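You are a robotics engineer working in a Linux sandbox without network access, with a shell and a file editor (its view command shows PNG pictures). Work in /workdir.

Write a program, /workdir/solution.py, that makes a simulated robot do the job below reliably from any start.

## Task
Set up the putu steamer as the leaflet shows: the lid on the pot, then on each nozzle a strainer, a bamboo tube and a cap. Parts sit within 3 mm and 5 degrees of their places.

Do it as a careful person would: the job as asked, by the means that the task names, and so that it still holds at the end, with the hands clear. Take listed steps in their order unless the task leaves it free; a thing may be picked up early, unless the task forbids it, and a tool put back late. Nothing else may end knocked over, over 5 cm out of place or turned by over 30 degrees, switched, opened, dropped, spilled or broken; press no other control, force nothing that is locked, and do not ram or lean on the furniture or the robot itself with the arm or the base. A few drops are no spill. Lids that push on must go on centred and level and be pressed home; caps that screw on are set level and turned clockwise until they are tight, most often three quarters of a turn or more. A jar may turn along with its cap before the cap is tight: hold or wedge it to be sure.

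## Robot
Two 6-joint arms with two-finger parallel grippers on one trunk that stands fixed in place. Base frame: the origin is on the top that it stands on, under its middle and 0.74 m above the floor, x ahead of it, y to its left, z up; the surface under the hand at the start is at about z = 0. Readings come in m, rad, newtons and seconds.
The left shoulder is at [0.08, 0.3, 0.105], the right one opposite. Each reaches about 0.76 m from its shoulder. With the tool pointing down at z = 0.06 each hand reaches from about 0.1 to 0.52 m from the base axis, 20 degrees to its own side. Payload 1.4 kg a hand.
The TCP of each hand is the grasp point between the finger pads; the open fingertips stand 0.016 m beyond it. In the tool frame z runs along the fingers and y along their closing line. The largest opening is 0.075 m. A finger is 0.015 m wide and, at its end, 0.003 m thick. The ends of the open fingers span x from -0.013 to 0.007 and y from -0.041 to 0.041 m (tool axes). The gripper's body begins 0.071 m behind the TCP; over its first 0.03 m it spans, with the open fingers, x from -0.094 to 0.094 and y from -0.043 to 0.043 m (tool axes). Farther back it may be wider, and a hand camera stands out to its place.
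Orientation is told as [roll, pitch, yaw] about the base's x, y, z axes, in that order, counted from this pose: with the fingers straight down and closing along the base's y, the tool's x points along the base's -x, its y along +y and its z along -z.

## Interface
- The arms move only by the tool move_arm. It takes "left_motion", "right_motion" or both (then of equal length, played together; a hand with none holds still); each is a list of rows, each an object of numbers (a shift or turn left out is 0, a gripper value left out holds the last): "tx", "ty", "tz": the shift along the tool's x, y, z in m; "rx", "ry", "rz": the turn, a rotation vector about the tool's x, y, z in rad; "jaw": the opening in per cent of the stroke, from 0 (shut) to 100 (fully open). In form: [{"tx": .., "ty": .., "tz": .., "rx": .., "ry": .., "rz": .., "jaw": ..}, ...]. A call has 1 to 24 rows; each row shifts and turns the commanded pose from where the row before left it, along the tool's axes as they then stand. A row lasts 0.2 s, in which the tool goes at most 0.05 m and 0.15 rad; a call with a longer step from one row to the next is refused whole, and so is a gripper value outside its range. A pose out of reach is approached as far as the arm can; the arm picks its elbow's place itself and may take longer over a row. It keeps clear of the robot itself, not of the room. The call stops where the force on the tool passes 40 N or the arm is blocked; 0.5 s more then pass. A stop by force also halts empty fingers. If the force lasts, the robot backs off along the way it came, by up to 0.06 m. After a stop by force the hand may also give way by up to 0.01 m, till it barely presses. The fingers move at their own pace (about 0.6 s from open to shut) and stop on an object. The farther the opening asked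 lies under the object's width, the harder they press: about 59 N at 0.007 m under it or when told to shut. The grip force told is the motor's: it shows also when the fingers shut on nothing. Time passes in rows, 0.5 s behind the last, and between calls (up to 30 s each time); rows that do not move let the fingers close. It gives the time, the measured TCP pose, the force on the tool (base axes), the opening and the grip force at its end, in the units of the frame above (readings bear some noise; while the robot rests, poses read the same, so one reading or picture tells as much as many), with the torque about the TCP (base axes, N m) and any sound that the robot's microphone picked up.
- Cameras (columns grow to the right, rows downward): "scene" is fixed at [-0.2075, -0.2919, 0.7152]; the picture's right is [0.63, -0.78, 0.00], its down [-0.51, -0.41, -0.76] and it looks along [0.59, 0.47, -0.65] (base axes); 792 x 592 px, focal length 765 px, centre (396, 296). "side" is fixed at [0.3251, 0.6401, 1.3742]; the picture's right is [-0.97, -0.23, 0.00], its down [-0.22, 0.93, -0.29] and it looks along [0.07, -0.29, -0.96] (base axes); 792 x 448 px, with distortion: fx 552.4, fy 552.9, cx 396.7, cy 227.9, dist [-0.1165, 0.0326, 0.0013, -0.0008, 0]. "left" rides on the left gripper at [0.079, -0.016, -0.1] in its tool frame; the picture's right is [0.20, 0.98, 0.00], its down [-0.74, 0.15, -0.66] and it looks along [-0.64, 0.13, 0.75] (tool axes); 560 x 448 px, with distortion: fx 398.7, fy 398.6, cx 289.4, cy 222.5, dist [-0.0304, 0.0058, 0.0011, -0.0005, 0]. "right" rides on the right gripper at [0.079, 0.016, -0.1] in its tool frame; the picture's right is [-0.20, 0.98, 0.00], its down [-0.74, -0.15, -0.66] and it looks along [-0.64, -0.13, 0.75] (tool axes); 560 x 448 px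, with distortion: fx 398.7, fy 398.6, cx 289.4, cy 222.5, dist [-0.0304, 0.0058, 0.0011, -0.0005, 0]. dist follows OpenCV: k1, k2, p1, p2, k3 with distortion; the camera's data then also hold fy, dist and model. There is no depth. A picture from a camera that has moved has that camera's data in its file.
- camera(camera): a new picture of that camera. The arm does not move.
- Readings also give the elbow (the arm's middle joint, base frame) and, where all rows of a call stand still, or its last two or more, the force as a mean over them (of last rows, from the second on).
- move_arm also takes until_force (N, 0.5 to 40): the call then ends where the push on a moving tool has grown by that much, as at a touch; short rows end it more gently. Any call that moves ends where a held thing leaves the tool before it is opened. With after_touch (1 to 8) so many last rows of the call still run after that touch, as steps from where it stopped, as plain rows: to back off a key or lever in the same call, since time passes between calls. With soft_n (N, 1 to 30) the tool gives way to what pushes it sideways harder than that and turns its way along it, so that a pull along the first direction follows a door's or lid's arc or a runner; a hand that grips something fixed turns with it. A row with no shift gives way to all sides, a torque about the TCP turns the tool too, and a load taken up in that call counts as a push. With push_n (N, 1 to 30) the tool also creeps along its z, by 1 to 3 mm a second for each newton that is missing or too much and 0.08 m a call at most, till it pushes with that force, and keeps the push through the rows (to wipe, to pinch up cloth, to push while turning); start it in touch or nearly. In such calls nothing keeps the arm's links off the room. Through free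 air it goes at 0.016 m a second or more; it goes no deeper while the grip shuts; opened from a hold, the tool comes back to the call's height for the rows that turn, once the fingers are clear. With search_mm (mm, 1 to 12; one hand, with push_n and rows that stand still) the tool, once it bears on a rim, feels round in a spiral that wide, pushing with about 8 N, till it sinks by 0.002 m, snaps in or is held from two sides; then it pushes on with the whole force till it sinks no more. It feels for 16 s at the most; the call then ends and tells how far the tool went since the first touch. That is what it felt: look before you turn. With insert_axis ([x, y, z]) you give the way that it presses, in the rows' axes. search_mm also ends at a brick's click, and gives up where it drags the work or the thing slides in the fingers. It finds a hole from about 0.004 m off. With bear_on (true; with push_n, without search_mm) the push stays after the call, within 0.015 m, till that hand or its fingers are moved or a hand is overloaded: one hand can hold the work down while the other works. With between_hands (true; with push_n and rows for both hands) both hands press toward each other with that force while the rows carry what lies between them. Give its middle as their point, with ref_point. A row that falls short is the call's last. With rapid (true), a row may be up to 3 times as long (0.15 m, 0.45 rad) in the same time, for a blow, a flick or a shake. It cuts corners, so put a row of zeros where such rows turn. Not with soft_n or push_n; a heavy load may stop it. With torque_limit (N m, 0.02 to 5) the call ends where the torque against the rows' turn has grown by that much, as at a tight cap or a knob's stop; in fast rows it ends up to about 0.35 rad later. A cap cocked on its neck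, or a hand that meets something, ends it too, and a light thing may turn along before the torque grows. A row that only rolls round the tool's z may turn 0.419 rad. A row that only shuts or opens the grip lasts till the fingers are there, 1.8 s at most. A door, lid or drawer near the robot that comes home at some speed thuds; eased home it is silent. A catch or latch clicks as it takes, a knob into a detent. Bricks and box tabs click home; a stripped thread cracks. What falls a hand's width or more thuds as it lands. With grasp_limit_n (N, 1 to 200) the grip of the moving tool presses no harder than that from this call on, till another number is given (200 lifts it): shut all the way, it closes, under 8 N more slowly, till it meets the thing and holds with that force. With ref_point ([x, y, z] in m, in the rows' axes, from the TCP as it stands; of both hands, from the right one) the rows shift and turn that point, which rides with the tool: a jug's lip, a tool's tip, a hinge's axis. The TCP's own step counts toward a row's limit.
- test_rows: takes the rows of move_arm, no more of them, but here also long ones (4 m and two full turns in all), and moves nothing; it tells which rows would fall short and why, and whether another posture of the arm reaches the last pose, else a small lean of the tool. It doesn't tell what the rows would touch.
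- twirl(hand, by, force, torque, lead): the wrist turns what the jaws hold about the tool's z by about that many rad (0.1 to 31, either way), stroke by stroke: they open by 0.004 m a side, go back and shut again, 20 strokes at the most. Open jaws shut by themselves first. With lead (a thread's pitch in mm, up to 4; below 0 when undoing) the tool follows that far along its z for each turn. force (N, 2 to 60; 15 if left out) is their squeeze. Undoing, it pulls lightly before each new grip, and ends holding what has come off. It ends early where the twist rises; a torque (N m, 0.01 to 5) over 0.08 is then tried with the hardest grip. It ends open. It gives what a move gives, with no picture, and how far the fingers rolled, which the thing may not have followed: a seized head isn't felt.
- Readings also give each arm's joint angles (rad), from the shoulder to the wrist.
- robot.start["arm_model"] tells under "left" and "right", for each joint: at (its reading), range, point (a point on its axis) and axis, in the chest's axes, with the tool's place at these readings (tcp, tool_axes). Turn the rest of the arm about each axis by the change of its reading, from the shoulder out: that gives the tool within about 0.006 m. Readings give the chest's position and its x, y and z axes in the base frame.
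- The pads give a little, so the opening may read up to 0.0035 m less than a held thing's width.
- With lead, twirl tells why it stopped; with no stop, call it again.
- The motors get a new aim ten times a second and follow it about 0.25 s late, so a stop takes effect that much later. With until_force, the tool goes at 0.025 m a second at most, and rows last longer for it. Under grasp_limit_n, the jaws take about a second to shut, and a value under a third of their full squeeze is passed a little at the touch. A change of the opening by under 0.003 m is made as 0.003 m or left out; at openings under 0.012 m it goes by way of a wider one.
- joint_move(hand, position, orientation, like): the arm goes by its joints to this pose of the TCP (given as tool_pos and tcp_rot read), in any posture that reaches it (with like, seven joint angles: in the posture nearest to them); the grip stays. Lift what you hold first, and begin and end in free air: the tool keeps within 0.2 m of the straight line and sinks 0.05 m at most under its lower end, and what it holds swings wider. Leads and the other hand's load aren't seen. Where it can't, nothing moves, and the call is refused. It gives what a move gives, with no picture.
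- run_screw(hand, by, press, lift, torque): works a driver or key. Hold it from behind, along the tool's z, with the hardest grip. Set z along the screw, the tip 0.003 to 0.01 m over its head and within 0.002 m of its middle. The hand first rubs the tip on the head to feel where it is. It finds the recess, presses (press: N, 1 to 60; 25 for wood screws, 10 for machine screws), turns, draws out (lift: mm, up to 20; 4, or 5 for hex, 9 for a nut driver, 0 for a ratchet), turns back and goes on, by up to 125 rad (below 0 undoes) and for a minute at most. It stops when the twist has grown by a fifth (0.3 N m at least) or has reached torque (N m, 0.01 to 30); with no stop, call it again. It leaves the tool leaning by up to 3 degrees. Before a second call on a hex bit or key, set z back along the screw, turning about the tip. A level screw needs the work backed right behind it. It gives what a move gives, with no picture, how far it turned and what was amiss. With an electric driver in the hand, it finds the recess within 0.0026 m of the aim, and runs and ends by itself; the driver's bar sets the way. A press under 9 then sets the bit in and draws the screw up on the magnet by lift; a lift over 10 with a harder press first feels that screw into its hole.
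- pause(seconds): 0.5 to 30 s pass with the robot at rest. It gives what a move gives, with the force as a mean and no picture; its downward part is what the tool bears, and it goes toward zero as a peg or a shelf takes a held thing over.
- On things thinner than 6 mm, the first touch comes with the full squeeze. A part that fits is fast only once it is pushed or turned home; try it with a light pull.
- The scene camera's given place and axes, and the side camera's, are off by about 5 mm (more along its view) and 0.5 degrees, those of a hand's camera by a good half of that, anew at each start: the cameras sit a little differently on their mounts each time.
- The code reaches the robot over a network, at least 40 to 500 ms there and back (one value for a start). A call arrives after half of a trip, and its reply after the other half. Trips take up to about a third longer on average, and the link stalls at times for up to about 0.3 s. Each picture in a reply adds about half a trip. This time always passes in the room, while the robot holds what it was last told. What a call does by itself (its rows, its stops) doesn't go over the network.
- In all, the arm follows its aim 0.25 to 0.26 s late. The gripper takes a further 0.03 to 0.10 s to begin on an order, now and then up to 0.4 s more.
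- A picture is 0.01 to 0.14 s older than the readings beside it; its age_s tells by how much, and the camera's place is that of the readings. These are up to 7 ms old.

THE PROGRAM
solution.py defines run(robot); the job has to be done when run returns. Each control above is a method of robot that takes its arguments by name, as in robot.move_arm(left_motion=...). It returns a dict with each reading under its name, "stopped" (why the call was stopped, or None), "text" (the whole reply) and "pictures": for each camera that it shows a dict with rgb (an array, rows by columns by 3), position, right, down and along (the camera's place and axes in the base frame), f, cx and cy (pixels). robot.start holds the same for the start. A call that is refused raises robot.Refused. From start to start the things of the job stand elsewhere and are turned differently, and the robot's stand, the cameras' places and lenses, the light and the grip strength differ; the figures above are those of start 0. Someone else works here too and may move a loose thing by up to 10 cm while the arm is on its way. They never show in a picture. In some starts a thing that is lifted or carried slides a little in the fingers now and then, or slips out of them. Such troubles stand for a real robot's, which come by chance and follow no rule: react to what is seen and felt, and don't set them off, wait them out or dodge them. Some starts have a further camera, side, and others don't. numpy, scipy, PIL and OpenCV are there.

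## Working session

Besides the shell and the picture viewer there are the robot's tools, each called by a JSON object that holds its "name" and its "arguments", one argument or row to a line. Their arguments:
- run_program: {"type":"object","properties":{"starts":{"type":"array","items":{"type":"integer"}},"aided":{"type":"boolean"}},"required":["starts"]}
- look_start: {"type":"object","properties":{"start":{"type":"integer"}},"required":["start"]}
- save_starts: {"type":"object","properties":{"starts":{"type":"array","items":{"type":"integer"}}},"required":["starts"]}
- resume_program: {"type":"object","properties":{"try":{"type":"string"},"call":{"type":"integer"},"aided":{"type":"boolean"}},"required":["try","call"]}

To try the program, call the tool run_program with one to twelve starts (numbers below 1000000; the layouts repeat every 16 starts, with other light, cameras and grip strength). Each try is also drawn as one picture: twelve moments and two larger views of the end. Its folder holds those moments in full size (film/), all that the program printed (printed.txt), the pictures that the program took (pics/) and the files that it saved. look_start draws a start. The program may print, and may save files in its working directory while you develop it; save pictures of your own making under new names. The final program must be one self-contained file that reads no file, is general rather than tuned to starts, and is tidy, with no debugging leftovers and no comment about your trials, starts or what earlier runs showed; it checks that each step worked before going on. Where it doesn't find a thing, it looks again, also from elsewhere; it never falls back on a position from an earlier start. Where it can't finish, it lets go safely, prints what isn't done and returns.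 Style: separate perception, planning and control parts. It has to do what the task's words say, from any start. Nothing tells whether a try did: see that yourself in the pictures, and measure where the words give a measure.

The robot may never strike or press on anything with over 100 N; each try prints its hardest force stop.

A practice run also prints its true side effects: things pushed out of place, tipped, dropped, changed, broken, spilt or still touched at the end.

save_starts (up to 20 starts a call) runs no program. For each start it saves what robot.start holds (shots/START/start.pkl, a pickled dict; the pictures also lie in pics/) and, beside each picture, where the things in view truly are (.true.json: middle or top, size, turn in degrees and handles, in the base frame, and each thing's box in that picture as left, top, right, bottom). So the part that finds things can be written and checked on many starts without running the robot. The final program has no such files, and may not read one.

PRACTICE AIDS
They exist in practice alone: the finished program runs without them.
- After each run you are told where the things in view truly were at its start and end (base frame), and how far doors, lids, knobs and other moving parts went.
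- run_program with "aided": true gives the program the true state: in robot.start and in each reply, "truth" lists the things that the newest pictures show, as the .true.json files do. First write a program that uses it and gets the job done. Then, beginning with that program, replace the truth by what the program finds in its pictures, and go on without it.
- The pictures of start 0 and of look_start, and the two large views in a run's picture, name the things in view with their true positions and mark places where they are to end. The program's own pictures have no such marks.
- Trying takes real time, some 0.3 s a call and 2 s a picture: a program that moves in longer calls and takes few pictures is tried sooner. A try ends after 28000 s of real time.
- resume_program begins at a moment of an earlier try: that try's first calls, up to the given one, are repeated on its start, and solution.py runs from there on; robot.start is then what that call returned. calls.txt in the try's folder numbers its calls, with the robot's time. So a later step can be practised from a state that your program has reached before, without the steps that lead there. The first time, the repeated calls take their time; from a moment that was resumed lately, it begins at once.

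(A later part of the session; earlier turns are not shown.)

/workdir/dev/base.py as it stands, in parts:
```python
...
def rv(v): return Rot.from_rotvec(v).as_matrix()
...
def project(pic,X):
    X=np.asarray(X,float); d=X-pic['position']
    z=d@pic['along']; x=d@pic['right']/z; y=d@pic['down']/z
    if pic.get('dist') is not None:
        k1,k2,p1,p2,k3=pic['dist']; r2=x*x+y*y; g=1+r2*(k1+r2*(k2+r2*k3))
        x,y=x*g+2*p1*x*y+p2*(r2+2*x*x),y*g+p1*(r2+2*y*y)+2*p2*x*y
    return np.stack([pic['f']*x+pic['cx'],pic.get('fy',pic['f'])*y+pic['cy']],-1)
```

{"name": "run_program", "arguments": {
  "starts": [0],
  "aided": true
}}

```text
start 0: the program ran to its end; ended at 55 s after 54 calls; force stops 0; side effects: none; picture: runs/002_start0/film.png
truly, at the start (base frame, m): putu pot middle [0.366, 0.125, 0.038], turned -50.0 degrees; nozzle lid middle [0.602, 0.298, 0.019], turned -137.0 degrees; brass strainer middle [0.419, 0.329, 0.007], turned -87.0 degrees; bamboo tube middle [0.281, 0.294, 0.04], turned 68.0 degrees; wooden cap middle [0.199, 0.242, 0.015], turned 131.0 degrees; brass strainer middle [0.443, 0.421, 0.007], turned 110.0 degrees; bamboo tube middle [0.457, -0.025, 0.04], turned 98.0 degrees; wooden cap middle [0.352, -0.198, 0.015], turned 115.0 degrees; brass strainer middle [0.547, 0.448, 0.007], turned 150.0 degrees; bamboo tube middle [0.171, -0.041, 0.04], turned -98.0 degrees; wooden cap middle [0.237, -0.108, 0.015], turned -82.0 degrees; steamer leaflet middle [0.647, -0.081, 0.133], turned -139.0 degrees
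truly, at the end (base frame, m): putu pot middle [0.366, 0.125, 0.038], turned -50.0 degrees; nozzle lid middle [0.602, 0.298, 0.019], turned -137.0 degrees; brass strainer middle [0.419, 0.329, 0.007], turned -87.0 degrees; bamboo tube middle [0.281, 0.294, 0.04], turned 68.0 degrees; wooden cap middle [0.199, 0.242, 0.015], turned 131.0 degrees; brass strainer middle [0.443, 0.421, 0.007], turned 110.0 degrees; bamboo tube middle [0.457, -0.025, 0.04], turned 98.0 degrees; wooden cap middle [0.352, -0.198, 0.015], turned 115.0 degrees; brass strainer middle [0.547, 0.448, 0.007], turned 150.0 degrees; bamboo tube middle [0.171, -0.041, 0.04], turned -98.0 degrees; wooden cap middle [0.237, -0.108, 0.015], turned -82.0 degrees; steamer leaflet middle [0.647, -0.081, 0.133], turned -139.0 degrees
.    ]
lid1 36.2 [0.5598, 0.3, 0.1377] [0.002, -0.433, -0.004] [-5.0, 0.0, -3.4] 0.075 None []
lid1cam None None None None None None ['left']
 want [0.56, 0.3, 0.07] [ 0.     -0.4363  0.    ] [-0.      0.6805  1.1455  0.8792  1.5708 -0.    ]
lid2 38.1 [0.5599, 0.3003, 0.0664] [0.0, -0.426, -0.002] [4.5, 1.0, 1.1] 0.075 None []
lid2cam None None None None None None ['left']
 want [0.54, 0.3, 0.06] [ 0.     -0.6109  0.    ] [-0.      0.4445  1.6118  0.4744  1.5708 -0.    ]
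lid3 39.9 [0.5409, 0.3003, 0.0578] [0.0, -0.599, 0.0] [4.0, -0.7, 0.2] 0.075 None []
lid3cam None None None None None None ['left']
 want [0.5, 0.4, 0.1] [-0.     -0.4363  0.5236] [-0.2022  0.4723  1.351   0.9018  1.7047  0.2931]
str0 41.8 [0.4998, 0.3999, 0.1007] [-0.005, -0.44, 0.52] [-6.2, -0.5, -1.8] 0.075 None []
str0cam None None None None None None ['left']
 want [0.443, 0.421, 0.06] [0.     0.     0.3491] [-0.3103  0.7166  1.1092  1.3157  1.5708  0.0388]
str1 43.5 [0.4427, 0.4212, 0.0592] [0.005, 0.0, 0.353] [-3.7, -2.3, -2.1] 0.075 None []
str1cam None None None None None None ['left']
 want [0.443, 0.421, 0.035] [ 0.     -0.2618  0.3491] [-0.3059  0.4621  1.6006  0.8174  1.582   0.0417]
str2 45.4 [0.4429, 0.4213, 0.0336] [-0.004, -0.255, 0.35] [4.3, 1.0, 0.9] 0.075 None []
str2cam None None None None None None ['left']
 want [0.443, 0.421, 0.035] [ 0.     -0.5236  0.3491] [-0.3006  0.2535  1.9455  0.4195  1.595   0.042 ]
str3 47.2 [0.4434, 0.4212, 0.0336] [-0.007, -0.515, 0.351] [1.8, 0.4, 0.8] 0.075 None []
str3cam None None None None None None ['left']
 want [0.36, 0.35, 0.15] [-0.     -0.3491  0.3491] [-0.1553 -0.0276  1.7508  1.0753  1.6367  0.1823]
up 49.0 [0.3596, 0.3495, 0.1515] [-0.01, -0.354, 0.347] [-1.9, 0.1, -2.0] 0.075 None []
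upcam None None None None None None ['left']
 want [0.281, 0.294, 0.13] [ 0.     -0.1745  0.    ] [ 0.0255 -0.1881  1.9596  1.1956  1.5752  0.0251]
tube 50.8 [0.2815, 0.295, 0.1302] [-0.002, -0.173, 0.011] [2.7, 0.3, 2.3] 0.075 None []
tubecam None None None None None None ['left']
 want [0.21, 0.242, 0.1] [ 0.      0.     -1.3963] [ 0.5713 -0.3254  2.1953  1.2717  1.5708 -0.825 ]
cap 52.8 [0.2111, 0.2406, 0.0998] [0.0, -0.005, -1.384] [1.9, -0.9, 1.2] 0.075 None []
capcam None None None None None None ['left']
 want [0.2, 0.242, 0.07] [ 0.     -0.1745 -1.7453] [ 0.4837 -0.4704  2.3807  1.1777  1.4046 -1.2571]
cap2 54.5 [0.201, 0.2414, 0.0707] [0.001, -0.169, -1.744] [1.2, -1.4, 2.2] 0.075 None []
cap2cam None None None None None None ['left']
```

```bash
cd /workdir; ls runs/002_start0 runs/002_start0/pics | head -40; cut -c1-260 runs/002_start0/printed.txt | head -110; head -5 runs/002_start0/calls.txt | cut -c1-300
```

```text
runs/002_start0:
calls.txt
film
film.png
log.pkl
pics
printed.txt
solution.py

runs/002_start0/pics:
000_left.json
000_left.png
000_right.json
000_right.png
000_scene.json
000_scene.png
000_side.json
000_side.png
034_left.json
034_left.png
038_left.json
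038_left.png
040_left.json
040_left.png
043_left.json
043_left.png
045_left.json
045_left.png
047_left.json
047_left.png
050_left.json
050_left.png
052_left.json
052_left.png
054_left.json
054_left.png
057_left.json
057_left.png
059_left.json
059_left.png
/workdir/runs/002_start0 ['.link', 'solution.py', 'printed.txt', 'pics'] True 3.13.15 (main, Aug  5 2026, 12:25:43) [GCC 15.3.0]
start 0.0 [0.3987, 0.2964, 0.111] [-0.005, 0.019, -0.002] [-0.9, -0.9, 0.2] 0.075 None ['scene', 'right', 'left', 'side']
zero 1.0 [0.3988, 0.2961, 0.1109] [-0.007, 0.019, -0.002] [-0.1, -0.1, -0.5] 0.075 None []
time_s: 1.0
left_tool_pos: [0.3988, 0.2961, 0.1109]
left_tcp_rot: [-0.007, 0.019, -0.002]
left_wrist_force: [-0.1, -0.1, -0.5]
left_mean force: [-0.13, -0.12, -0.29]
left_wrist_torque: [0.02, -0.02, -0.01]
left_finger_gap: 0.075
left_grasp_force: 0.1
left_joint angles: [0.007, 0.452, 0.0, 1.33, 1.381, 1.564, 0.005]
left_elbow: [0.1947, 0.2989, 0.3429]
right_tool_pos: [0.3939, -0.2965, 0.1211]
right_tcp_rot: [0.003, 0.047, -0.004]
right_wrist_force: [0.6, 0.0, 0.4]
right_mean force: [-0.02, 0.22, 0.18]
right_wrist_torque: [-0.01, 0.04, 0.01]
right_finger_gap: 0.075
right_grasp_force: 0.1
right_joint angles: [0.007, 0.461, 0.0, 1.279, 1.447, 1.567, 0.009]
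right_elbow: [0.198, -0.2988, 0.341]
left joints allow a turn about the tool's z of: [2.094, -2.094]
chest position: [0.0001, 0.0001, 0.1048]
chest axes: [[1.0, 0.0, 0.0], [0.0, 1.0, 0.0], [0.0, 0.0, 1.0]]
dict_keys(['stopped', 'text', 'time_s', 'left_tool_pos', 'left_tcp_rot', 'left_wrist_force', 'left_mean force', 'left_wrist_torque', 'left_finger_gap', 'left_grasp_force', 'left_joint angles', 'left_elbow', 'right_tool_pos', 'right_tcp_rot', 'right_wrist_force
zero 2.3 [0.3988, 0.2962, 0.1109] [-0.007, 0.019, -0.002] [0.0, -0.6, -0.8] 0.075 None []
up 3.3 [0.3978, 0.2958, 0.1185] [-0.007, 0.021, -0.002] [-0.6, 0.3, -0.3] 0.075 None []
pause 6.2 [0.398, 0.2958, 0.1195] [-0.007, 0.019, -0.004] [-0.3, 0.1, 0.0] 0.075 None []
x+ 7.3 [0.398, 0.2959, 0.1197] [-0.007, 0.019, -0.002] [1.1, -0.2, -0.3] 0.075 None []
x+ 8.3 [0.395, 0.2956, 0.119] [-0.007, 0.024, -0.003] [2.2, -1.3, -0.1] 0.075 None []
x+ 9.3 [0.392, 0.296, 0.1197] [-0.007, 0.026, -0.002] [2.4, -0.2, 0.9] 0.075 None []
x+ 10.4 [0.3905, 0.2961, 0.1194] [-0.007, 0.026, -0.002] [2.1, -0.6, -0.3] 0.075 None []
x+ 11.5 [0.3883, 0.2959, 0.1191] [-0.007, 0.028, -0.002] [5.4, -1.1, 1.4] 0.075 None []
x+ 12.6 [0.3861, 0.2965, 0.1198] [-0.007, 0.026, -0.002] [3.2, -0.2, 0.6] 0.075 None []
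x- 13.6 [0.3863, 0.2964, 0.1199] [-0.007, 0.026, -0.002] [0.0, 0.6, 0.4] 0.075 None []
x- 14.7 [0.3904, 0.2961, 0.1219] [-0.007, 0.014, -0.002] [-1.2, -0.2, -0.5] 0.075 None []
x- 15.7 [0.3927, 0.2963, 0.1212] [-0.007, 0.016, -0.002] [-0.5, -0.5, -0.3] 0.075 None []
x- 16.8 [0.3951, 0.296, 0.1217] [-0.007, 0.014, -0.002] [-1.9, -0.6, -0.9] 0.075 None []
x- 17.9 [0.3977, 0.2963, 0.1209] [-0.007, 0.014, -0.002] [-1.1, 0.0, -1.9] 0.075 None []
x- 18.9 [0.3993, 0.2961, 0.1212] [-0.007, 0.014, -0.002] [-1.0, 0.4, -0.5] 0.075 None []
y+ 19.9 [0.3988, 0.2968, 0.1215] [-0.007, 0.016, -0.003] [-0.9, 0.4, -0.7] 0.075 None []
y+ 21.0 [0.399, 0.2989, 0.1213] [-0.007, 0.017, -0.002] [-1.4, -0.4, 0.8] 0.075 None []
y+ 22.1 [0.3987, 0.3017, 0.1214] [-0.007, 0.016, 0.0] [0.3, 0.0, 0.6] 0.075 None []
y+ 23.1 [0.3988, 0.3032, 0.1212] [-0.007, 0.017, 0.0] [-1.1, -0.8, -0.1] 0.075 None []
y+ 24.2 [0.3988, 0.3044, 0.1213] [-0.007, 0.017, 0.0] [-0.9, -1.2, -0.5] 0.075 None []
y+ 25.2 [0.3983, 0.307, 0.1212] [-0.007, 0.017, 0.0] [-1.2, -0.3, -0.5] 0.075 None []
y- 26.3 [0.3988, 0.3062, 0.1215] [-0.007, 0.017, -0.002] [-1.1, -0.8, -0.9] 0.075 None []
y- 27.3 [0.3989, 0.3047, 0.1212] [-0.007, 0.016, -0.003] [2.3, 0.5, 1.7] 0.075 None []
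y- 28.4 [0.3981, 0.3029, 0.1204] [-0.007, 0.019, -0.002] [2.6, -1.0, 0.5] 0.075 None []
y- 29.4 [0.3982, 0.301, 0.1203] [-0.007, 0.021, -0.002] [0.8, 0.2, -0.3] 0.075 None []
y- 30.5 [0.398, 0.2983, 0.1206] [-0.007, 0.023, -0.003] [-1.0, 0.1, -1.0] 0.075 None []
y- 31.6 [0.3978, 0.2971, 0.1203] [-0.007, 0.021, -0.004] [-0.8, 0.8, -0.1] 0.075 None []
cam None None None None None None ['left']
taken
dict_keys(['stopped', 'text', 'taken', 'truth', 'pictures'])
left hand would fall short: row 1 (row 1: joint 4 at its end (1 is at the shoulder); short by 0.174 m and 0.0 rad; no clear posture reaches the last pose from here)
 want [0.4, 0.3, 0.16] [ 0.     -0.4363  0.    ] [-0.      0.0287  1.673   1.0035  1.5708 -0.    ]
a 34.0 [0.4001, 0.2996, 0.1607] [0.0, -0.436, 0.0] [0.4, -0.1, 2.1] 0.075 None []
acam None None None None None None ['left']
 want [0.56, 0.3, 0.14] [ 0.     -0.4363  0.    ] [-0.      0.7395  0.7641  1.2017  1.5708 -0.    ]
lid1 36.2 [0.5598, 0.3, 0.1377] [0.002, -0.433, -0.004] [-5.0, 0.0, -3.4] 0.075 None []
lid1cam None None None None None None ['left']
 want [0.56, 0.3, 0.07] [ 0.     -0.4363  0.    ] [-0.      0.6805  1.1455  0.8792  1.5708 -0.    ]
lid2 38.1 [0.5599, 0.3003, 0.0664] [0.0, -0.426, -0.002] [4.5, 1.0, 1.1] 0.075 None []
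lid2cam None None None None None None ['left']
 want [0.54, 0.3, 0.06] [ 0.     -0.6109  0.    ] [-0.      0.4445  1.6118  0.4744  1.5708 -0.    ]
lid3 39.9 [0.5409, 0.3003, 0.0578] [0.0, -0.599, 0.0] [4.0, -0.7, 0.2] 0.075 None []
lid3cam None None None None None None ['left']
 want [0.5, 0.4, 0.1] [-0.     -0.4363  0.5236] [-0.2022  0.4723  1.351   0.9018  1.7047  0.2931]
str0 41.8 [0.4998, 0.3999, 0.1007] [-0.005, -0.44, 0.52] [-6.2, -0.5, -1.8] 0.075 None []
str0cam None None None None None None ['left']
 want [0.443, 0.421, 0.06] [0.     0.     0.3491] [-0.3103  0.7166  1.1092  1.3157  1.5708  0.0388]
str1 43.5 [0.4427, 0.4212, 0.0592] [0.005, 0.0, 0.353] [-3.7, -2.3, -2.1] 0.075 None []
str1cam None None None None None None ['left']
 want [0.443, 0.421, 0.035] [ 0.     -0.2618  0.3491] [-0.3059  0.4621  1.6006  0.8174  1.582   0.0417]
str2 45.4 [0.4429, 0.4213, 0.0336] [-0.004, -0.255, 0.35] [4.3, 1.0, 0.9] 0.075 None []
str2cam None None None None None None ['left']
 want [0.443, 0.421, 0.035] [ 0.     -0.5236  0.3491] [-0.3006  0.2535  1.9455  0.4195  1.595   0.042 ]
str3 47.2 [0.4434, 0.4212, 0.0336] [-0.007, -0.515, 0.351] [1.8, 0.4, 0.8] 0.075 None []
str3cam None None None None None None ['left']
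 want [0.36, 0.35, 0.15] [-0.     -0.3491  0.3491] [-0.1553 -0.0276  1.7508  1.0753  1.6367  0.1823]
up 49.0 [0.3596, 0.3495, 0.1515] [-0.01, -0.354, 0.347] [-1.9, 0.1, -2.0] 0.075 None []
upcam None None None None None None ['left']
 want [0.281, 0.294, 0.13] [ 0.     -0.1745  0.    ] [ 0.0255 -0.1881  1.9596  1.1956  1.5752  0.0251]
tube 50.8 [0.2815, 0.295, 0.1302] [-0.002, -0.173, 0.011] [2.7, 0.3, 2.3] 0.075 None []
tubecam None None None None None None ['left']
 want [0.21, 0.242, 0.1] [ 0.      0.     -1.3963] [ 0.5713 -0.3254  2.1953  1.2717  1.5708 -0.825 ]
cap 52.8 [0.2111, 0.2406, 0.0998] [0.0, -0.005, -1.384] [1.9, -0.9, 1.2] 0.075 None []
capcam None None None None None None ['left']
 want [0.2, 0.242, 0.07] [ 0.     -0.1745 -1.7453] [ 0.4837 -0.4704  2.3807  1.1777  1.4046 -1.2571]
cap2 54.5 [0.201, 0.2414, 0.0707] [0.001, -0.169, -1.744] [1.2, -1.4, 2.2] 0.075 None []
cap2cam None None None None None None ['left']
1 1.0 s move_arm
2 2.3 s move_arm
3 3.3 s move_arm
4 6.2 s pause
5 7.3 s move_arm
```

```bash
cd /workdir; cat > dev/show1.py <<'E'
from base import *
import cv2
log=pickle.load(open('/workdir/runs/002_start0/log.pkl','rb'))
ims=[]
def circ(c,r,z): 
    a=np.linspace(0,2*np.pi,60); return np.c_[c[0]+r*np.cos(a),c[1]+r*np.sin(a),a*0+z]
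for tag,r,k in log:
    if tag.endswith('cam'):
        p=r['pictures']['left']; im=p['rgb'][:,:,::-1].copy()
        for t in r['truth']:
            if 'leaf' in t['name']: continue
            z={'nozzle lid':0.01,'wooden cap':0.012}.get(t['name'],t['size'][2])
            X=circ(t['centre'],t['size'][0]/2,z)
            if ((X-p['position'])@p['along']).min()<0.02: continue
            for u in project(p,X):
                if abs(u).max()<2000: cv2.circle(im,tuple(int(x) for x in u),1,(0,0,255),-1)
        cv2.putText(im,tag,(5,20),0,.7,(255,255,255),2); ims.append(im)
print(len(ims))
cv2.imwrite('/workdir/v/a.png',np.vstack([np.hstack(ims[3*k:3*k+3]) for k in range(4)]))
E
cd dev; python3 show1.py
```

```text
13
```

View /workdir/v/a.png

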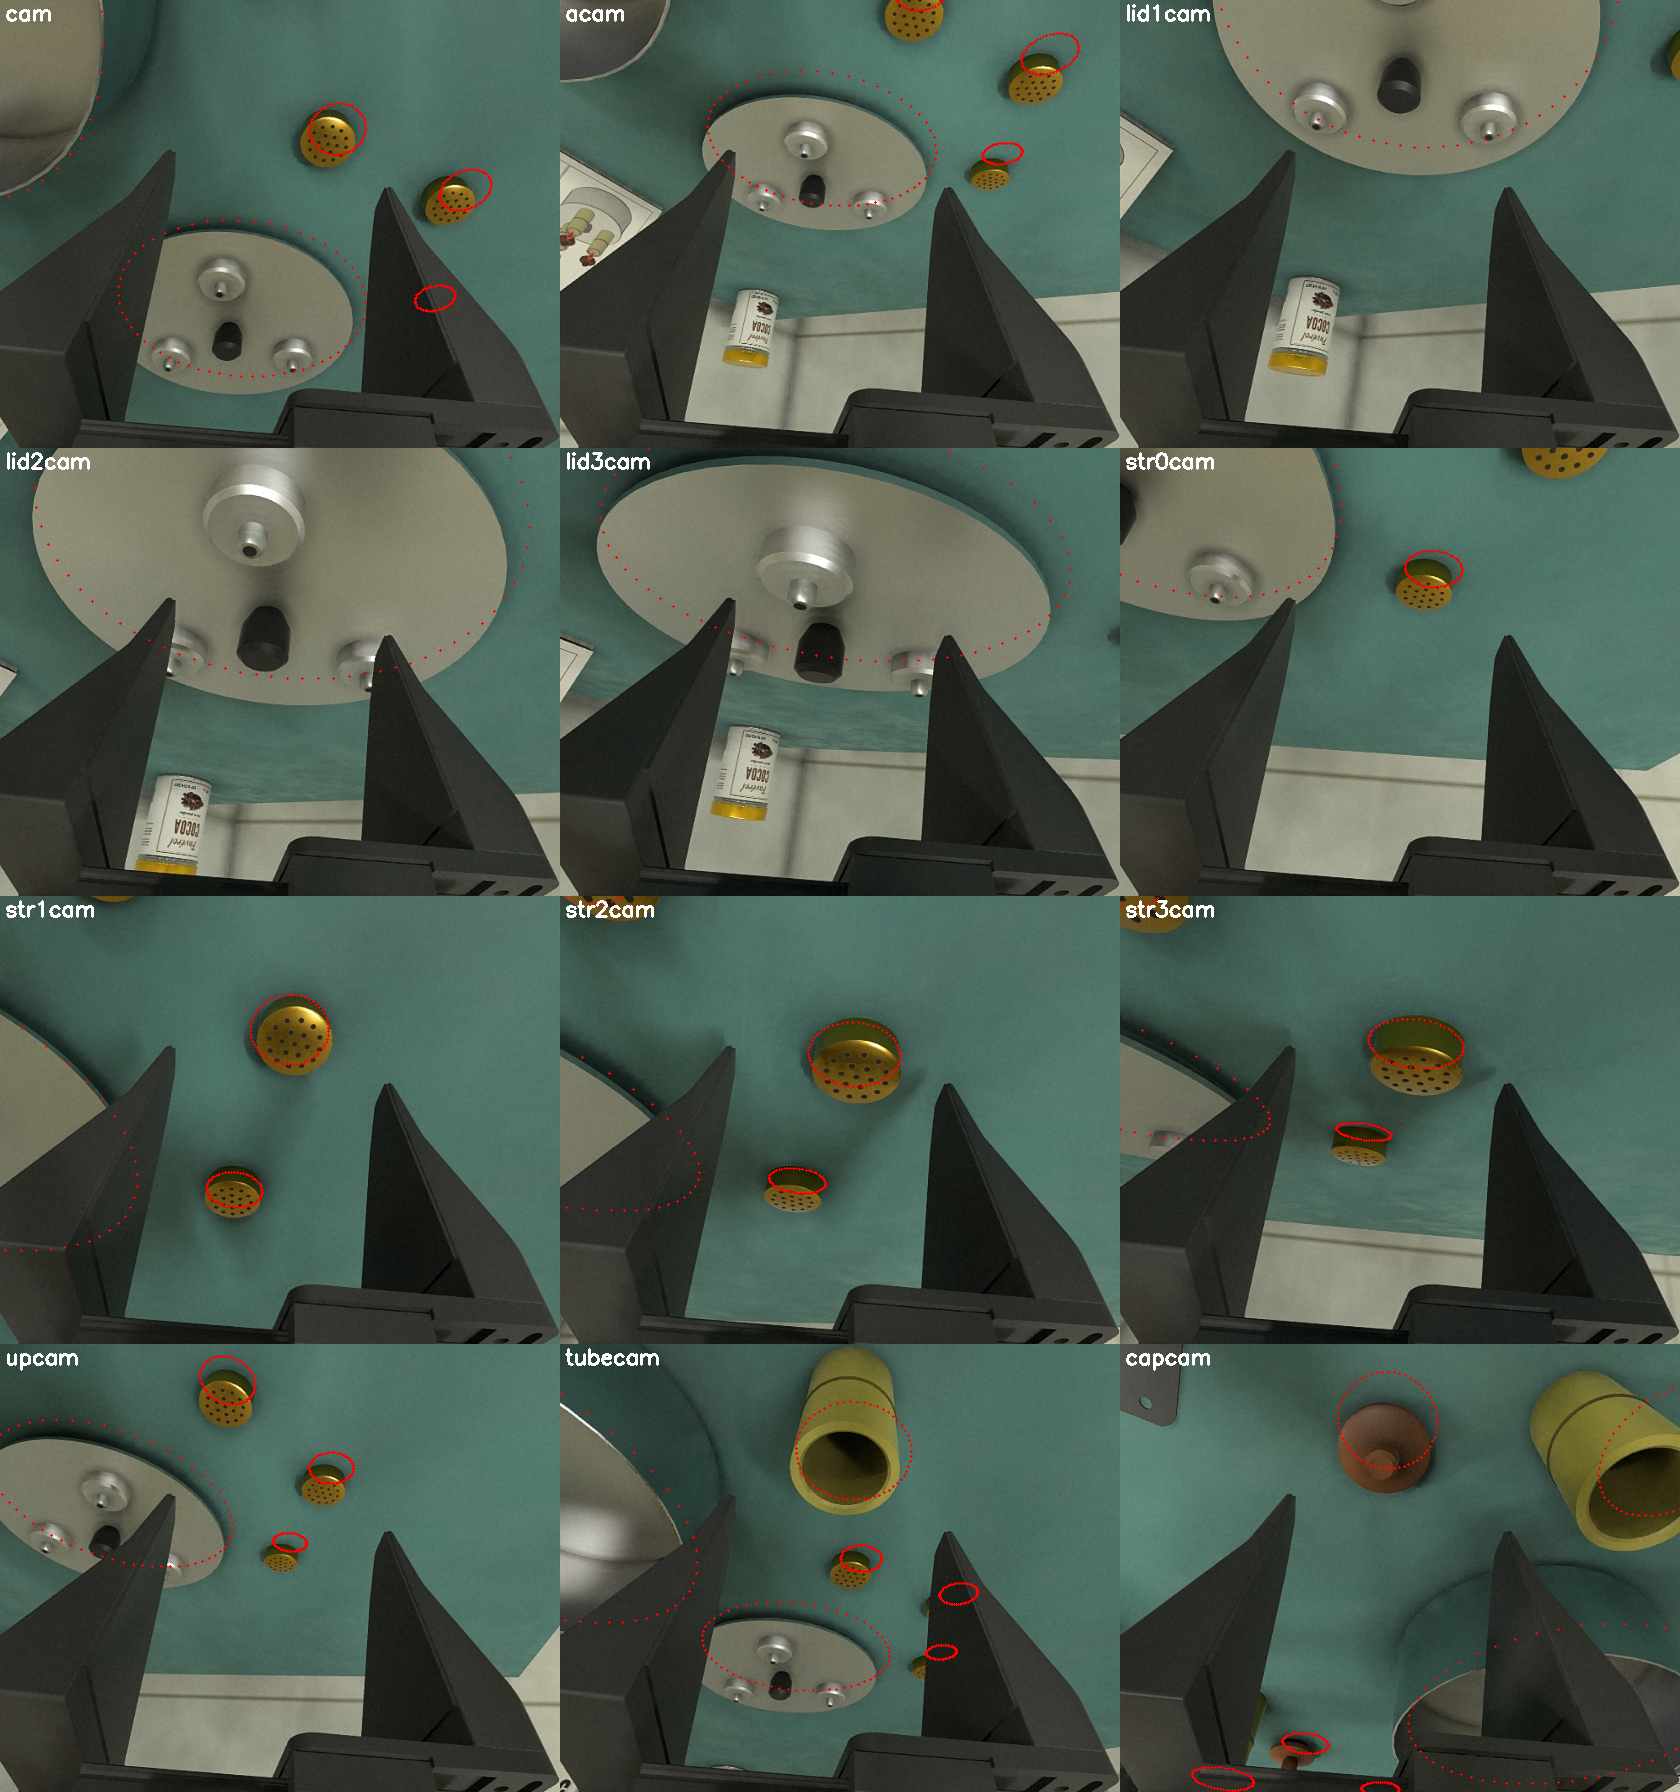

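```bash
cd /workdir/dev; cat > crop.py <<'E'
import cv2, numpy as np
def crop(im,c,h,size=500,g=0.7):
    im=(255*(im[:,:,::-1]/255.)**g).astype(np.uint8)
    k=size/(2*h); M=np.float32([[k,0,-(c[0]-h)*k],[0,k,-(c[1]-h)*k]])
    return cv2.warpAffine(im,M,(size,size),flags=cv2.INTER_CUBIC)
def grid(ims,n,path='/workdir/v/a.png'):
    h=max(i.shape[0] for i in ims);w=max(i.shape[1] for i in ims)
    ims=[np.pad(i,((0,h-i.shape[0]),(0,w-i.shape[1]),(0,0))) for i in ims]
    ims=ims+[np.zeros_like(ims[0])]*(-len(ims)%n)
    cv2.imwrite(path,np.vstack([np.hstack(ims[k:k+n]) for k in range(0,len(ims),n)]))
E
python3 -c "
from base import *; from crop import *
log=pickle.load(open('/workdir/runs/002_start0/log.pkl','rb'))
P={t:r['pictures']['left']['rgb'] for t,r,k in log if t.endswith('cam')}
grid([crop(P['lid2cam'],(255,70),60),crop(P['lid3cam'],(245,120),60),crop(P['lid3cam'],(260,205),45),crop(P['str3cam'],(297,160),55),crop(P['str1cam'],(295,140),50),crop(P['tubecam'],(285,95),95),crop(P['capcam'],(265,105),55),crop(P['cap2cam'],(280,224),224),crop(P['lid3cam'],(400,90),100)],3)
"
```

```text
(no output)
```

View /workdir/v/a.png

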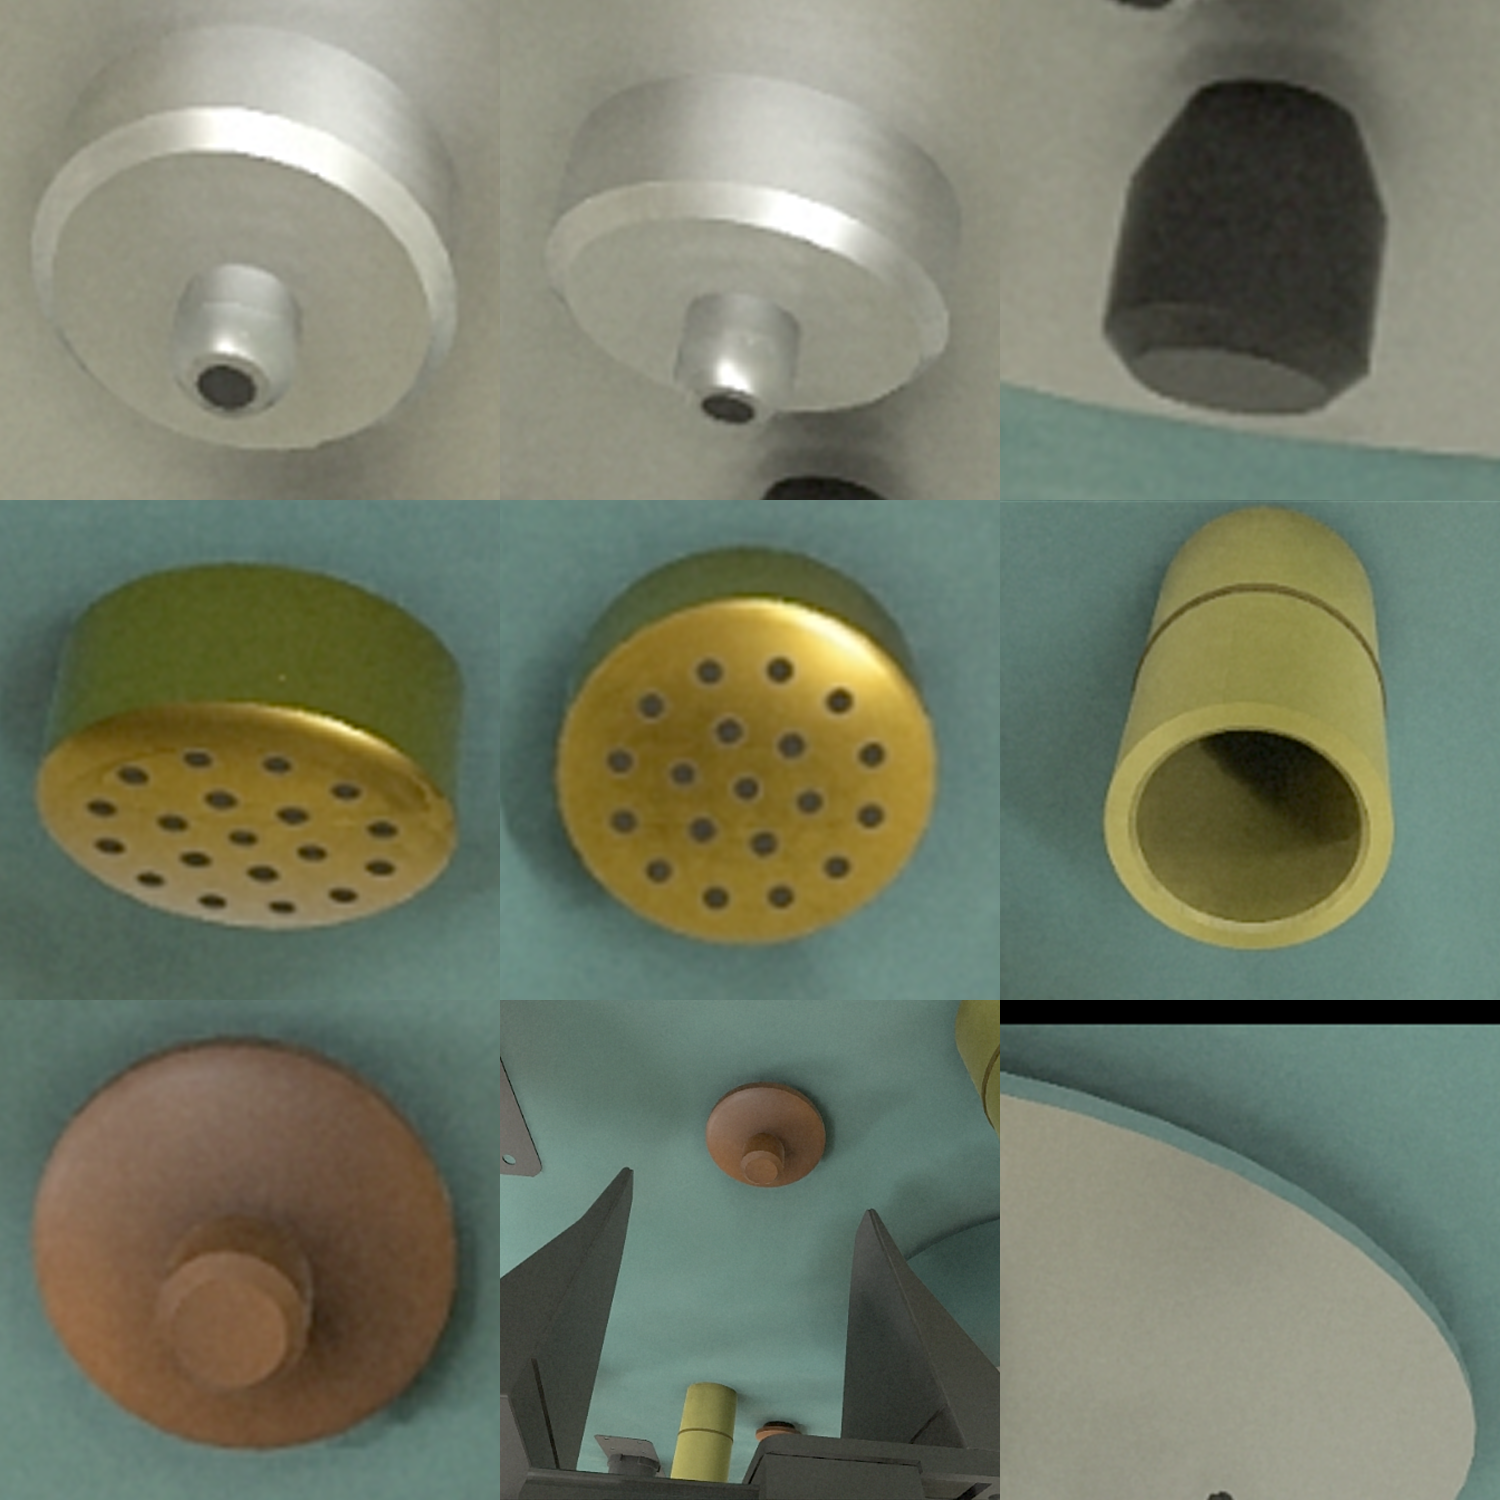

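```bash
cd /workdir/dev; cat > geo.py <<'E'
from base import *
from crop import *
import cv2
from scipy.optimize import least_squares
from scipy.ndimage import map_coordinates
def contour(prof,c,n=48,nl=5):
    """prof: list of (r,z); c camera in the shape frame. returns index descriptors"""
    prof=np.array(prof,float); d=np.diff(prof,axis=0); L=np.hypot(*d.T); N=np.c_[d[:,1],-d[:,0]]/L[:,None]
    rho=np.hypot(c[0],c[1]); ph=np.arctan2(c[1],c[0]); out=[]
    for i in range(1,len(prof)):
        if prof[i,0]<1e-6: continue
        m=int(np.clip(n*np.sqrt(prof[i,0]/.02),12,160))
        for th in np.linspace(0,2*np.pi,m,endpoint=False):
            f=[N[j,0]*(rho*np.cos(th-ph)-prof[i,0])+N[j,1]*(c[2]-prof[i,1])>0 for j in (i-1,i) if j<len(N)]
            if any(f): out.append((i,0.,th,0))
    for j in range(len(N)):
        if abs(N[j,0])<1e-6: continue
        k=(prof[j,0]+N[j,1]*(prof[j,1]-c[2])/N[j,0])/rho
        if abs(k)<1:
            m=int(np.clip(L[j]/.002,1,20))
            for s in (np.arange(m)+.5)/m:
                for g in (1,-1): out.append((j,s,ph+g*np.arccos(k),1))
    return np.array(out)
def pts(prof,D):
    prof=np.array(prof,float); i=D[:,0].astype(int); j=np.minimum(i+1,len(prof)-1)
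    rz=prof[i]+(prof[j]-prof[i])*D[:,1:2]; c,s=np.cos(D[:,2]),np.sin(D[:,2]); d=prof[j]-prof[i]
    X=np.c_[rz[:,0]*c,rz[:,0]*s,rz[:,1]]
    T=np.where(D[:,3:4]>0,np.c_[d[:,0]*c,d[:,0]*s,d[:,1]],np.c_[-s,c,0*c]); return X,T/np.linalg.norm(T,axis=1,keepdims=True)
def inside(prof,X):
    prof=np.array(prof,float); poly=np.vstack([prof,[[0,prof[-1,1]],[0,prof[0,1]]]]) if prof[0,0]>0 and not np.allclose(prof[0],prof[-1]) else prof
    r=np.hypot(X[...,0],X[...,1]); z=X[...,2]; ins=np.zeros(r.shape,bool)
    for a,b in zip(poly,np.roll(poly,-1,0)):
        if a[1]==b[1]: continue
        ins^=((a[1]>z)!=(b[1]>z))&(r<a[0]+(z-a[1])*(b[0]-a[0])/(b[1]-a[1])-1e-4)
    return ins
def hidden(bodies,X,c):
    d=c-X; d/=np.linalg.norm(d,axis=1,keepdims=True); S=X[:,None]+d[:,None]*np.r_[np.arange(.001,.03,.001),np.arange(.03,.2,.002)][None,:,None]
    h=np.zeros(len(X),bool)
    for prof,off in bodies: h|=inside(prof,S-off).any(1)
    return h
def edges(im,uv,n,w):
    s=np.arange(-w-1,w+1.01,.25); t=np.c_[-n[:,1],n[:,0]]; prof=0
    for a in (-1,0,1):
        P=uv[:,None]+n[:,None]*s[None,:,None]+a*t[:,None]
        prof=prof+np.stack([map_coordinates(im[...,k],[P[...,1],P[...,0]],order=1,mode='nearest') for k in range(3)],-1)/3
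    g=np.linalg.norm(prof[:,4:]-prof[:,:-4],axis=-1); s=s[2:-2]
    pk=(g[:,1:-1]>=g[:,:-2])&(g[:,1:-1]>g[:,2:]); sc=np.where(pk,np.minimum(g[:,1:-1],25)*np.exp(-.5*(s[1:-1]/w*1.5)**2),0)
    k=sc.argmax(1)+1; i=np.arange(len(k)); a,b,c=g[i,k-1],g[i,k],g[i,k+1]
    off=s[k]+.25*np.clip(.5*(a-c)/np.minimum(a-2*b+c,-1e-9),-.5,.5)
    return off,np.where(sc.max(1)>0,b,0)
FING=[np.array([(178,140),(165,140),(135,185),(0,305),(0,448),(135,448),(182,185)]),np.array([(380,178),(395,178),(430,240),(540,360),(560,448),(352,448),(368,215)]),np.array([(0,410),(270,410),(285,382),(560,400),(560,448),(0,448)])]
def fmask(side='left'):
    m=np.zeros((448,560),np.uint8); [cv2.fillPoly(m,[f],1) for f in FING]; return m if side=='left' else m[:,::-1]
def camR(p): 
    R=np.c_[p['right'],p['down'],p['along']]; u,s,v=np.linalg.svd(R); return u@v
def withpose(p,R,t): return dict(p,position=t,right=R[:,0],down=R[:,1],along=R[:,2])
def fit_views(views,model,par,free,sig=None,ws=(4,3,2,2,1.5,1.5),mask=None,verbose=True,fixpose=False):
    """views: dicts with pic,R,t (camera pose in the model frame). model(par)->list of (prof,offset)"""
    par=dict(par)
    for w in ws:
        obs=[]
        for vi,v in enumerate(views):
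            im=cv2.GaussianBlur(v['pic']['rgb'].astype(np.float32),(0,0),.7); p=withpose(v['pic'],v['R'],v['t']); B=model(par); o=[]
            for bi,(prof,off) in enumerate(B):
                D=contour(prof,v['t']-off); X,T=pts(prof,D); X=X+off
                ok=((X-v['t'])@v['R'][:,2]>.02); D,X,T=D[ok],X[ok],T[ok]
                if not len(D): continue
                uv=project(p,X); t=project(p,X+T*1e-4)-uv; t/=np.linalg.norm(t,axis=1,keepdims=True); n=np.c_[t[:,1],-t[:,0]]
                H,W=im.shape[:2]; ok=(uv[:,0]>3)&(uv[:,0]<W-4)&(uv[:,1]>3)&(uv[:,1]<H-4)&~hidden(B,X,v['t'])
                mk=v.get('mask',mask)
                if mk is not None: ok&=mk[np.clip(uv[:,1],0,H-1).astype(int),np.clip(uv[:,0],0,W-1).astype(int)]==0
                D,uv,n=D[ok],uv[ok],n[ok]
                if not len(D): continue
                d,g=edges(im,uv,n,w); ok=g>2.5
                o.append((bi,D[ok],uv[ok]+n[ok]*d[ok,None],n[ok],np.sqrt(np.minimum(g[ok],15)/15)))
            obs.append(o); v['obs']=o
        def res(x):
            pp=dict(par); pp.update({k:par[k]+x[i]*1e-3 for i,k in enumerate(free)}); B=model(pp); r=[]
            for vi,v in enumerate(views):
                y=x[len(free)+6*vi:][:6]*1e-3; p=withpose(v['pic'],rv(y[:3]*5)@v['R'],v['t']+y[3:])
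                for bi,D,uv,n,wt in obs[vi]:
                    r.append(((project(p,pts(B[bi][0],D)[0]+B[bi][1])-uv)*n).sum(1)*wt)
            return np.concatenate(r+[x*.05])
        s=least_squares(res,np.zeros(len(free)+6*len(views)),loss='cauchy',f_scale=w/5,max_nfev=8); x=s.x
        par.update({k:par[k]+x[i]*1e-3 for i,k in enumerate(free)})
        for vi,v in enumerate(views):
            y=x[len(free)+6*vi:][:6]*1e-3; v['R']=rv(y[:3]*5)@v['R']; v['t']=v['t']+y[3:]
    if verbose: print('med',np.median(abs(s.fun)),{k:round(float(par[k])*1e3,2) for k in free})
    return par
def draw(v,model,par,c=None,h=None,size=700):
    p=withpose(v['pic'],v['R'],v['t']); B=model(par); U=[]
    for prof,off in B:
        X=pts(prof,contour(prof,v['t']-off))[0]+off; X=X[~hidden(B,X,v['t'])&((X-v['t'])@v['R'][:,2]>.02)]; U.append(project(p,X))
    U=np.vstack(U)
    if c is None:
        V=np.clip(U,0,[560,448]); c=(V.min(0)+V.max(0))/2; h=(V.max(0)-V.min(0)).max()/2+6
    im=crop(v['pic']['rgb'],c,h,size)
    for u in (U-c+h)*size/(2*h):
        if abs(u).max()<3000: cv2.circle(im,tuple(int(round(x*16)) for x in u),16,(0,0,255),-1,cv2.LINE_AA,4)
    return im
E
cat > g1.py <<'E'
from geo import *
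log=pickle.load(open('/workdir/runs/002_start0/log.pkl','rb'))
P={t:r['pictures']['left'] for t,r,k in log if t.endswith('cam')}
def lid(p):
    B=[([(0,-p['th']),(.104,-p['th']),(.104,0),(0,0)],np.zeros(3))]
    B.append(([(p['k0'],0),(p['k1'],p['kz1']),(p['k1'],p['kz2']),(p['k3'],p['kz3']),(0,p['kz3'])],np.zeros(3)))
    B[-1][0].insert(0,(0,0))
    for k in range(3):
        a=np.pi+k*2*np.pi/3
        B.append(([(0,0),(p['rb'],0),(p['rb'],p['zb']),(p['rc'],p['zc']),(p['rs'],p['zc']),(p['rs'],p['zs']),(p['rt'],p['zt']),(p['rh'],p['zt']),(0,p['zt'])],p['ring']*np.array([np.cos(a),np.sin(a),0])))
    return B
par=dict(th=.002,k0=.008,k1=.011,kz1=.009,kz2=.022,k3=.008,kz3=.026,rb=.0175,zb=.008,rc=.0155,zc=.01,rs=.0045,zs=.016,rt=.003,zt=.019,rh=.002,ring=.06)
H={'acam':[(244.5,151),(200,204),(308,213),(251,199)],'lid2cam':[(254.3,102.7),None,None,(264,213)],'lid3cam':[(239.7,157.5),(177,222),(358,245),(259,229)],'cam':[(220,294),(168,369),(293,370),(227,354)],'tubecam':[(215,315),(176,356),(272,360),(220,350)],'lid1cam':[None,(196.5,121.5),(367,132),(278,100)]}
views=[]
for k,h in H.items():
    p=P[k]; R=camR(p); t=p['position']-[.602,.298,.011]
    X=np.array([[-.06,0,.019],[.03,-.052,.019],[.03,.052,.019],[0,0,.026]]); ok=[x is not None for x in h]; U=np.array([x for x in h if x])
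    def f(x): return np.r_[(project(withpose(p,rv(x[:3])@R,t+x[3:]),X[ok])-U).ravel(),x[:3]*10,x[3:]*50]
    x=least_squares(f,np.zeros(6)).x; views.append(dict(pic=p,R=rv(x[:3])@R,t=t+x[3:],tag=k))
m=fmask()
fit_views(views,lid,par,[],ws=(10,6,4),mask=m)
par=fit_views(views,lid,par,list(par),mask=m)
par=fit_views(views,lid,par,list(par),ws=(2,1.5,1.2,1),mask=m)
pickle.dump((par,views),open('lid.pkl','wb'))
grid([draw(views[1],lid,par,np.array([255,70]),70),draw(views[2],lid,par,np.array([260,160]),100),draw(views[0],lid,par),draw(views[2],lid,par)],2)
E
time python3 g1.py
```

```text
med 0.7551752127665722 {}
med 0.18202576596921166 {'th': 2.96, 'k0': 7.78, 'k1': 11.77, 'kz1': 8.54, 'kz2': 22.88, 'k3': 8.99, 'kz3': 26.02, 'rb': 17.35, 'zb': 9.98, 'rc': 17.34, 'zc': 9.98, 'rs': 4.59, 'zs': 18.62, 'rt': 2.37, 'zt': 20.28, 'rh': 2.37, 'ring': 62.01}
med 0.16847291266048034 {'th': 2.96, 'k0': 7.79, 'k1': 11.77, 'kz1': 8.65, 'kz2': 22.89, 'k3': 8.97, 'kz3': 26.02, 'rb': 17.37, 'zb': 10.0, 'rc': 17.36, 'zc': 9.99, 'rs': 4.89, 'zs': 18.42, 'rt': 2.37, 'zt': 20.29, 'rh': 2.36, 'ring': 62.01}
real	0m30.343s
user	0m39.752s
sys	0m0.227s
```

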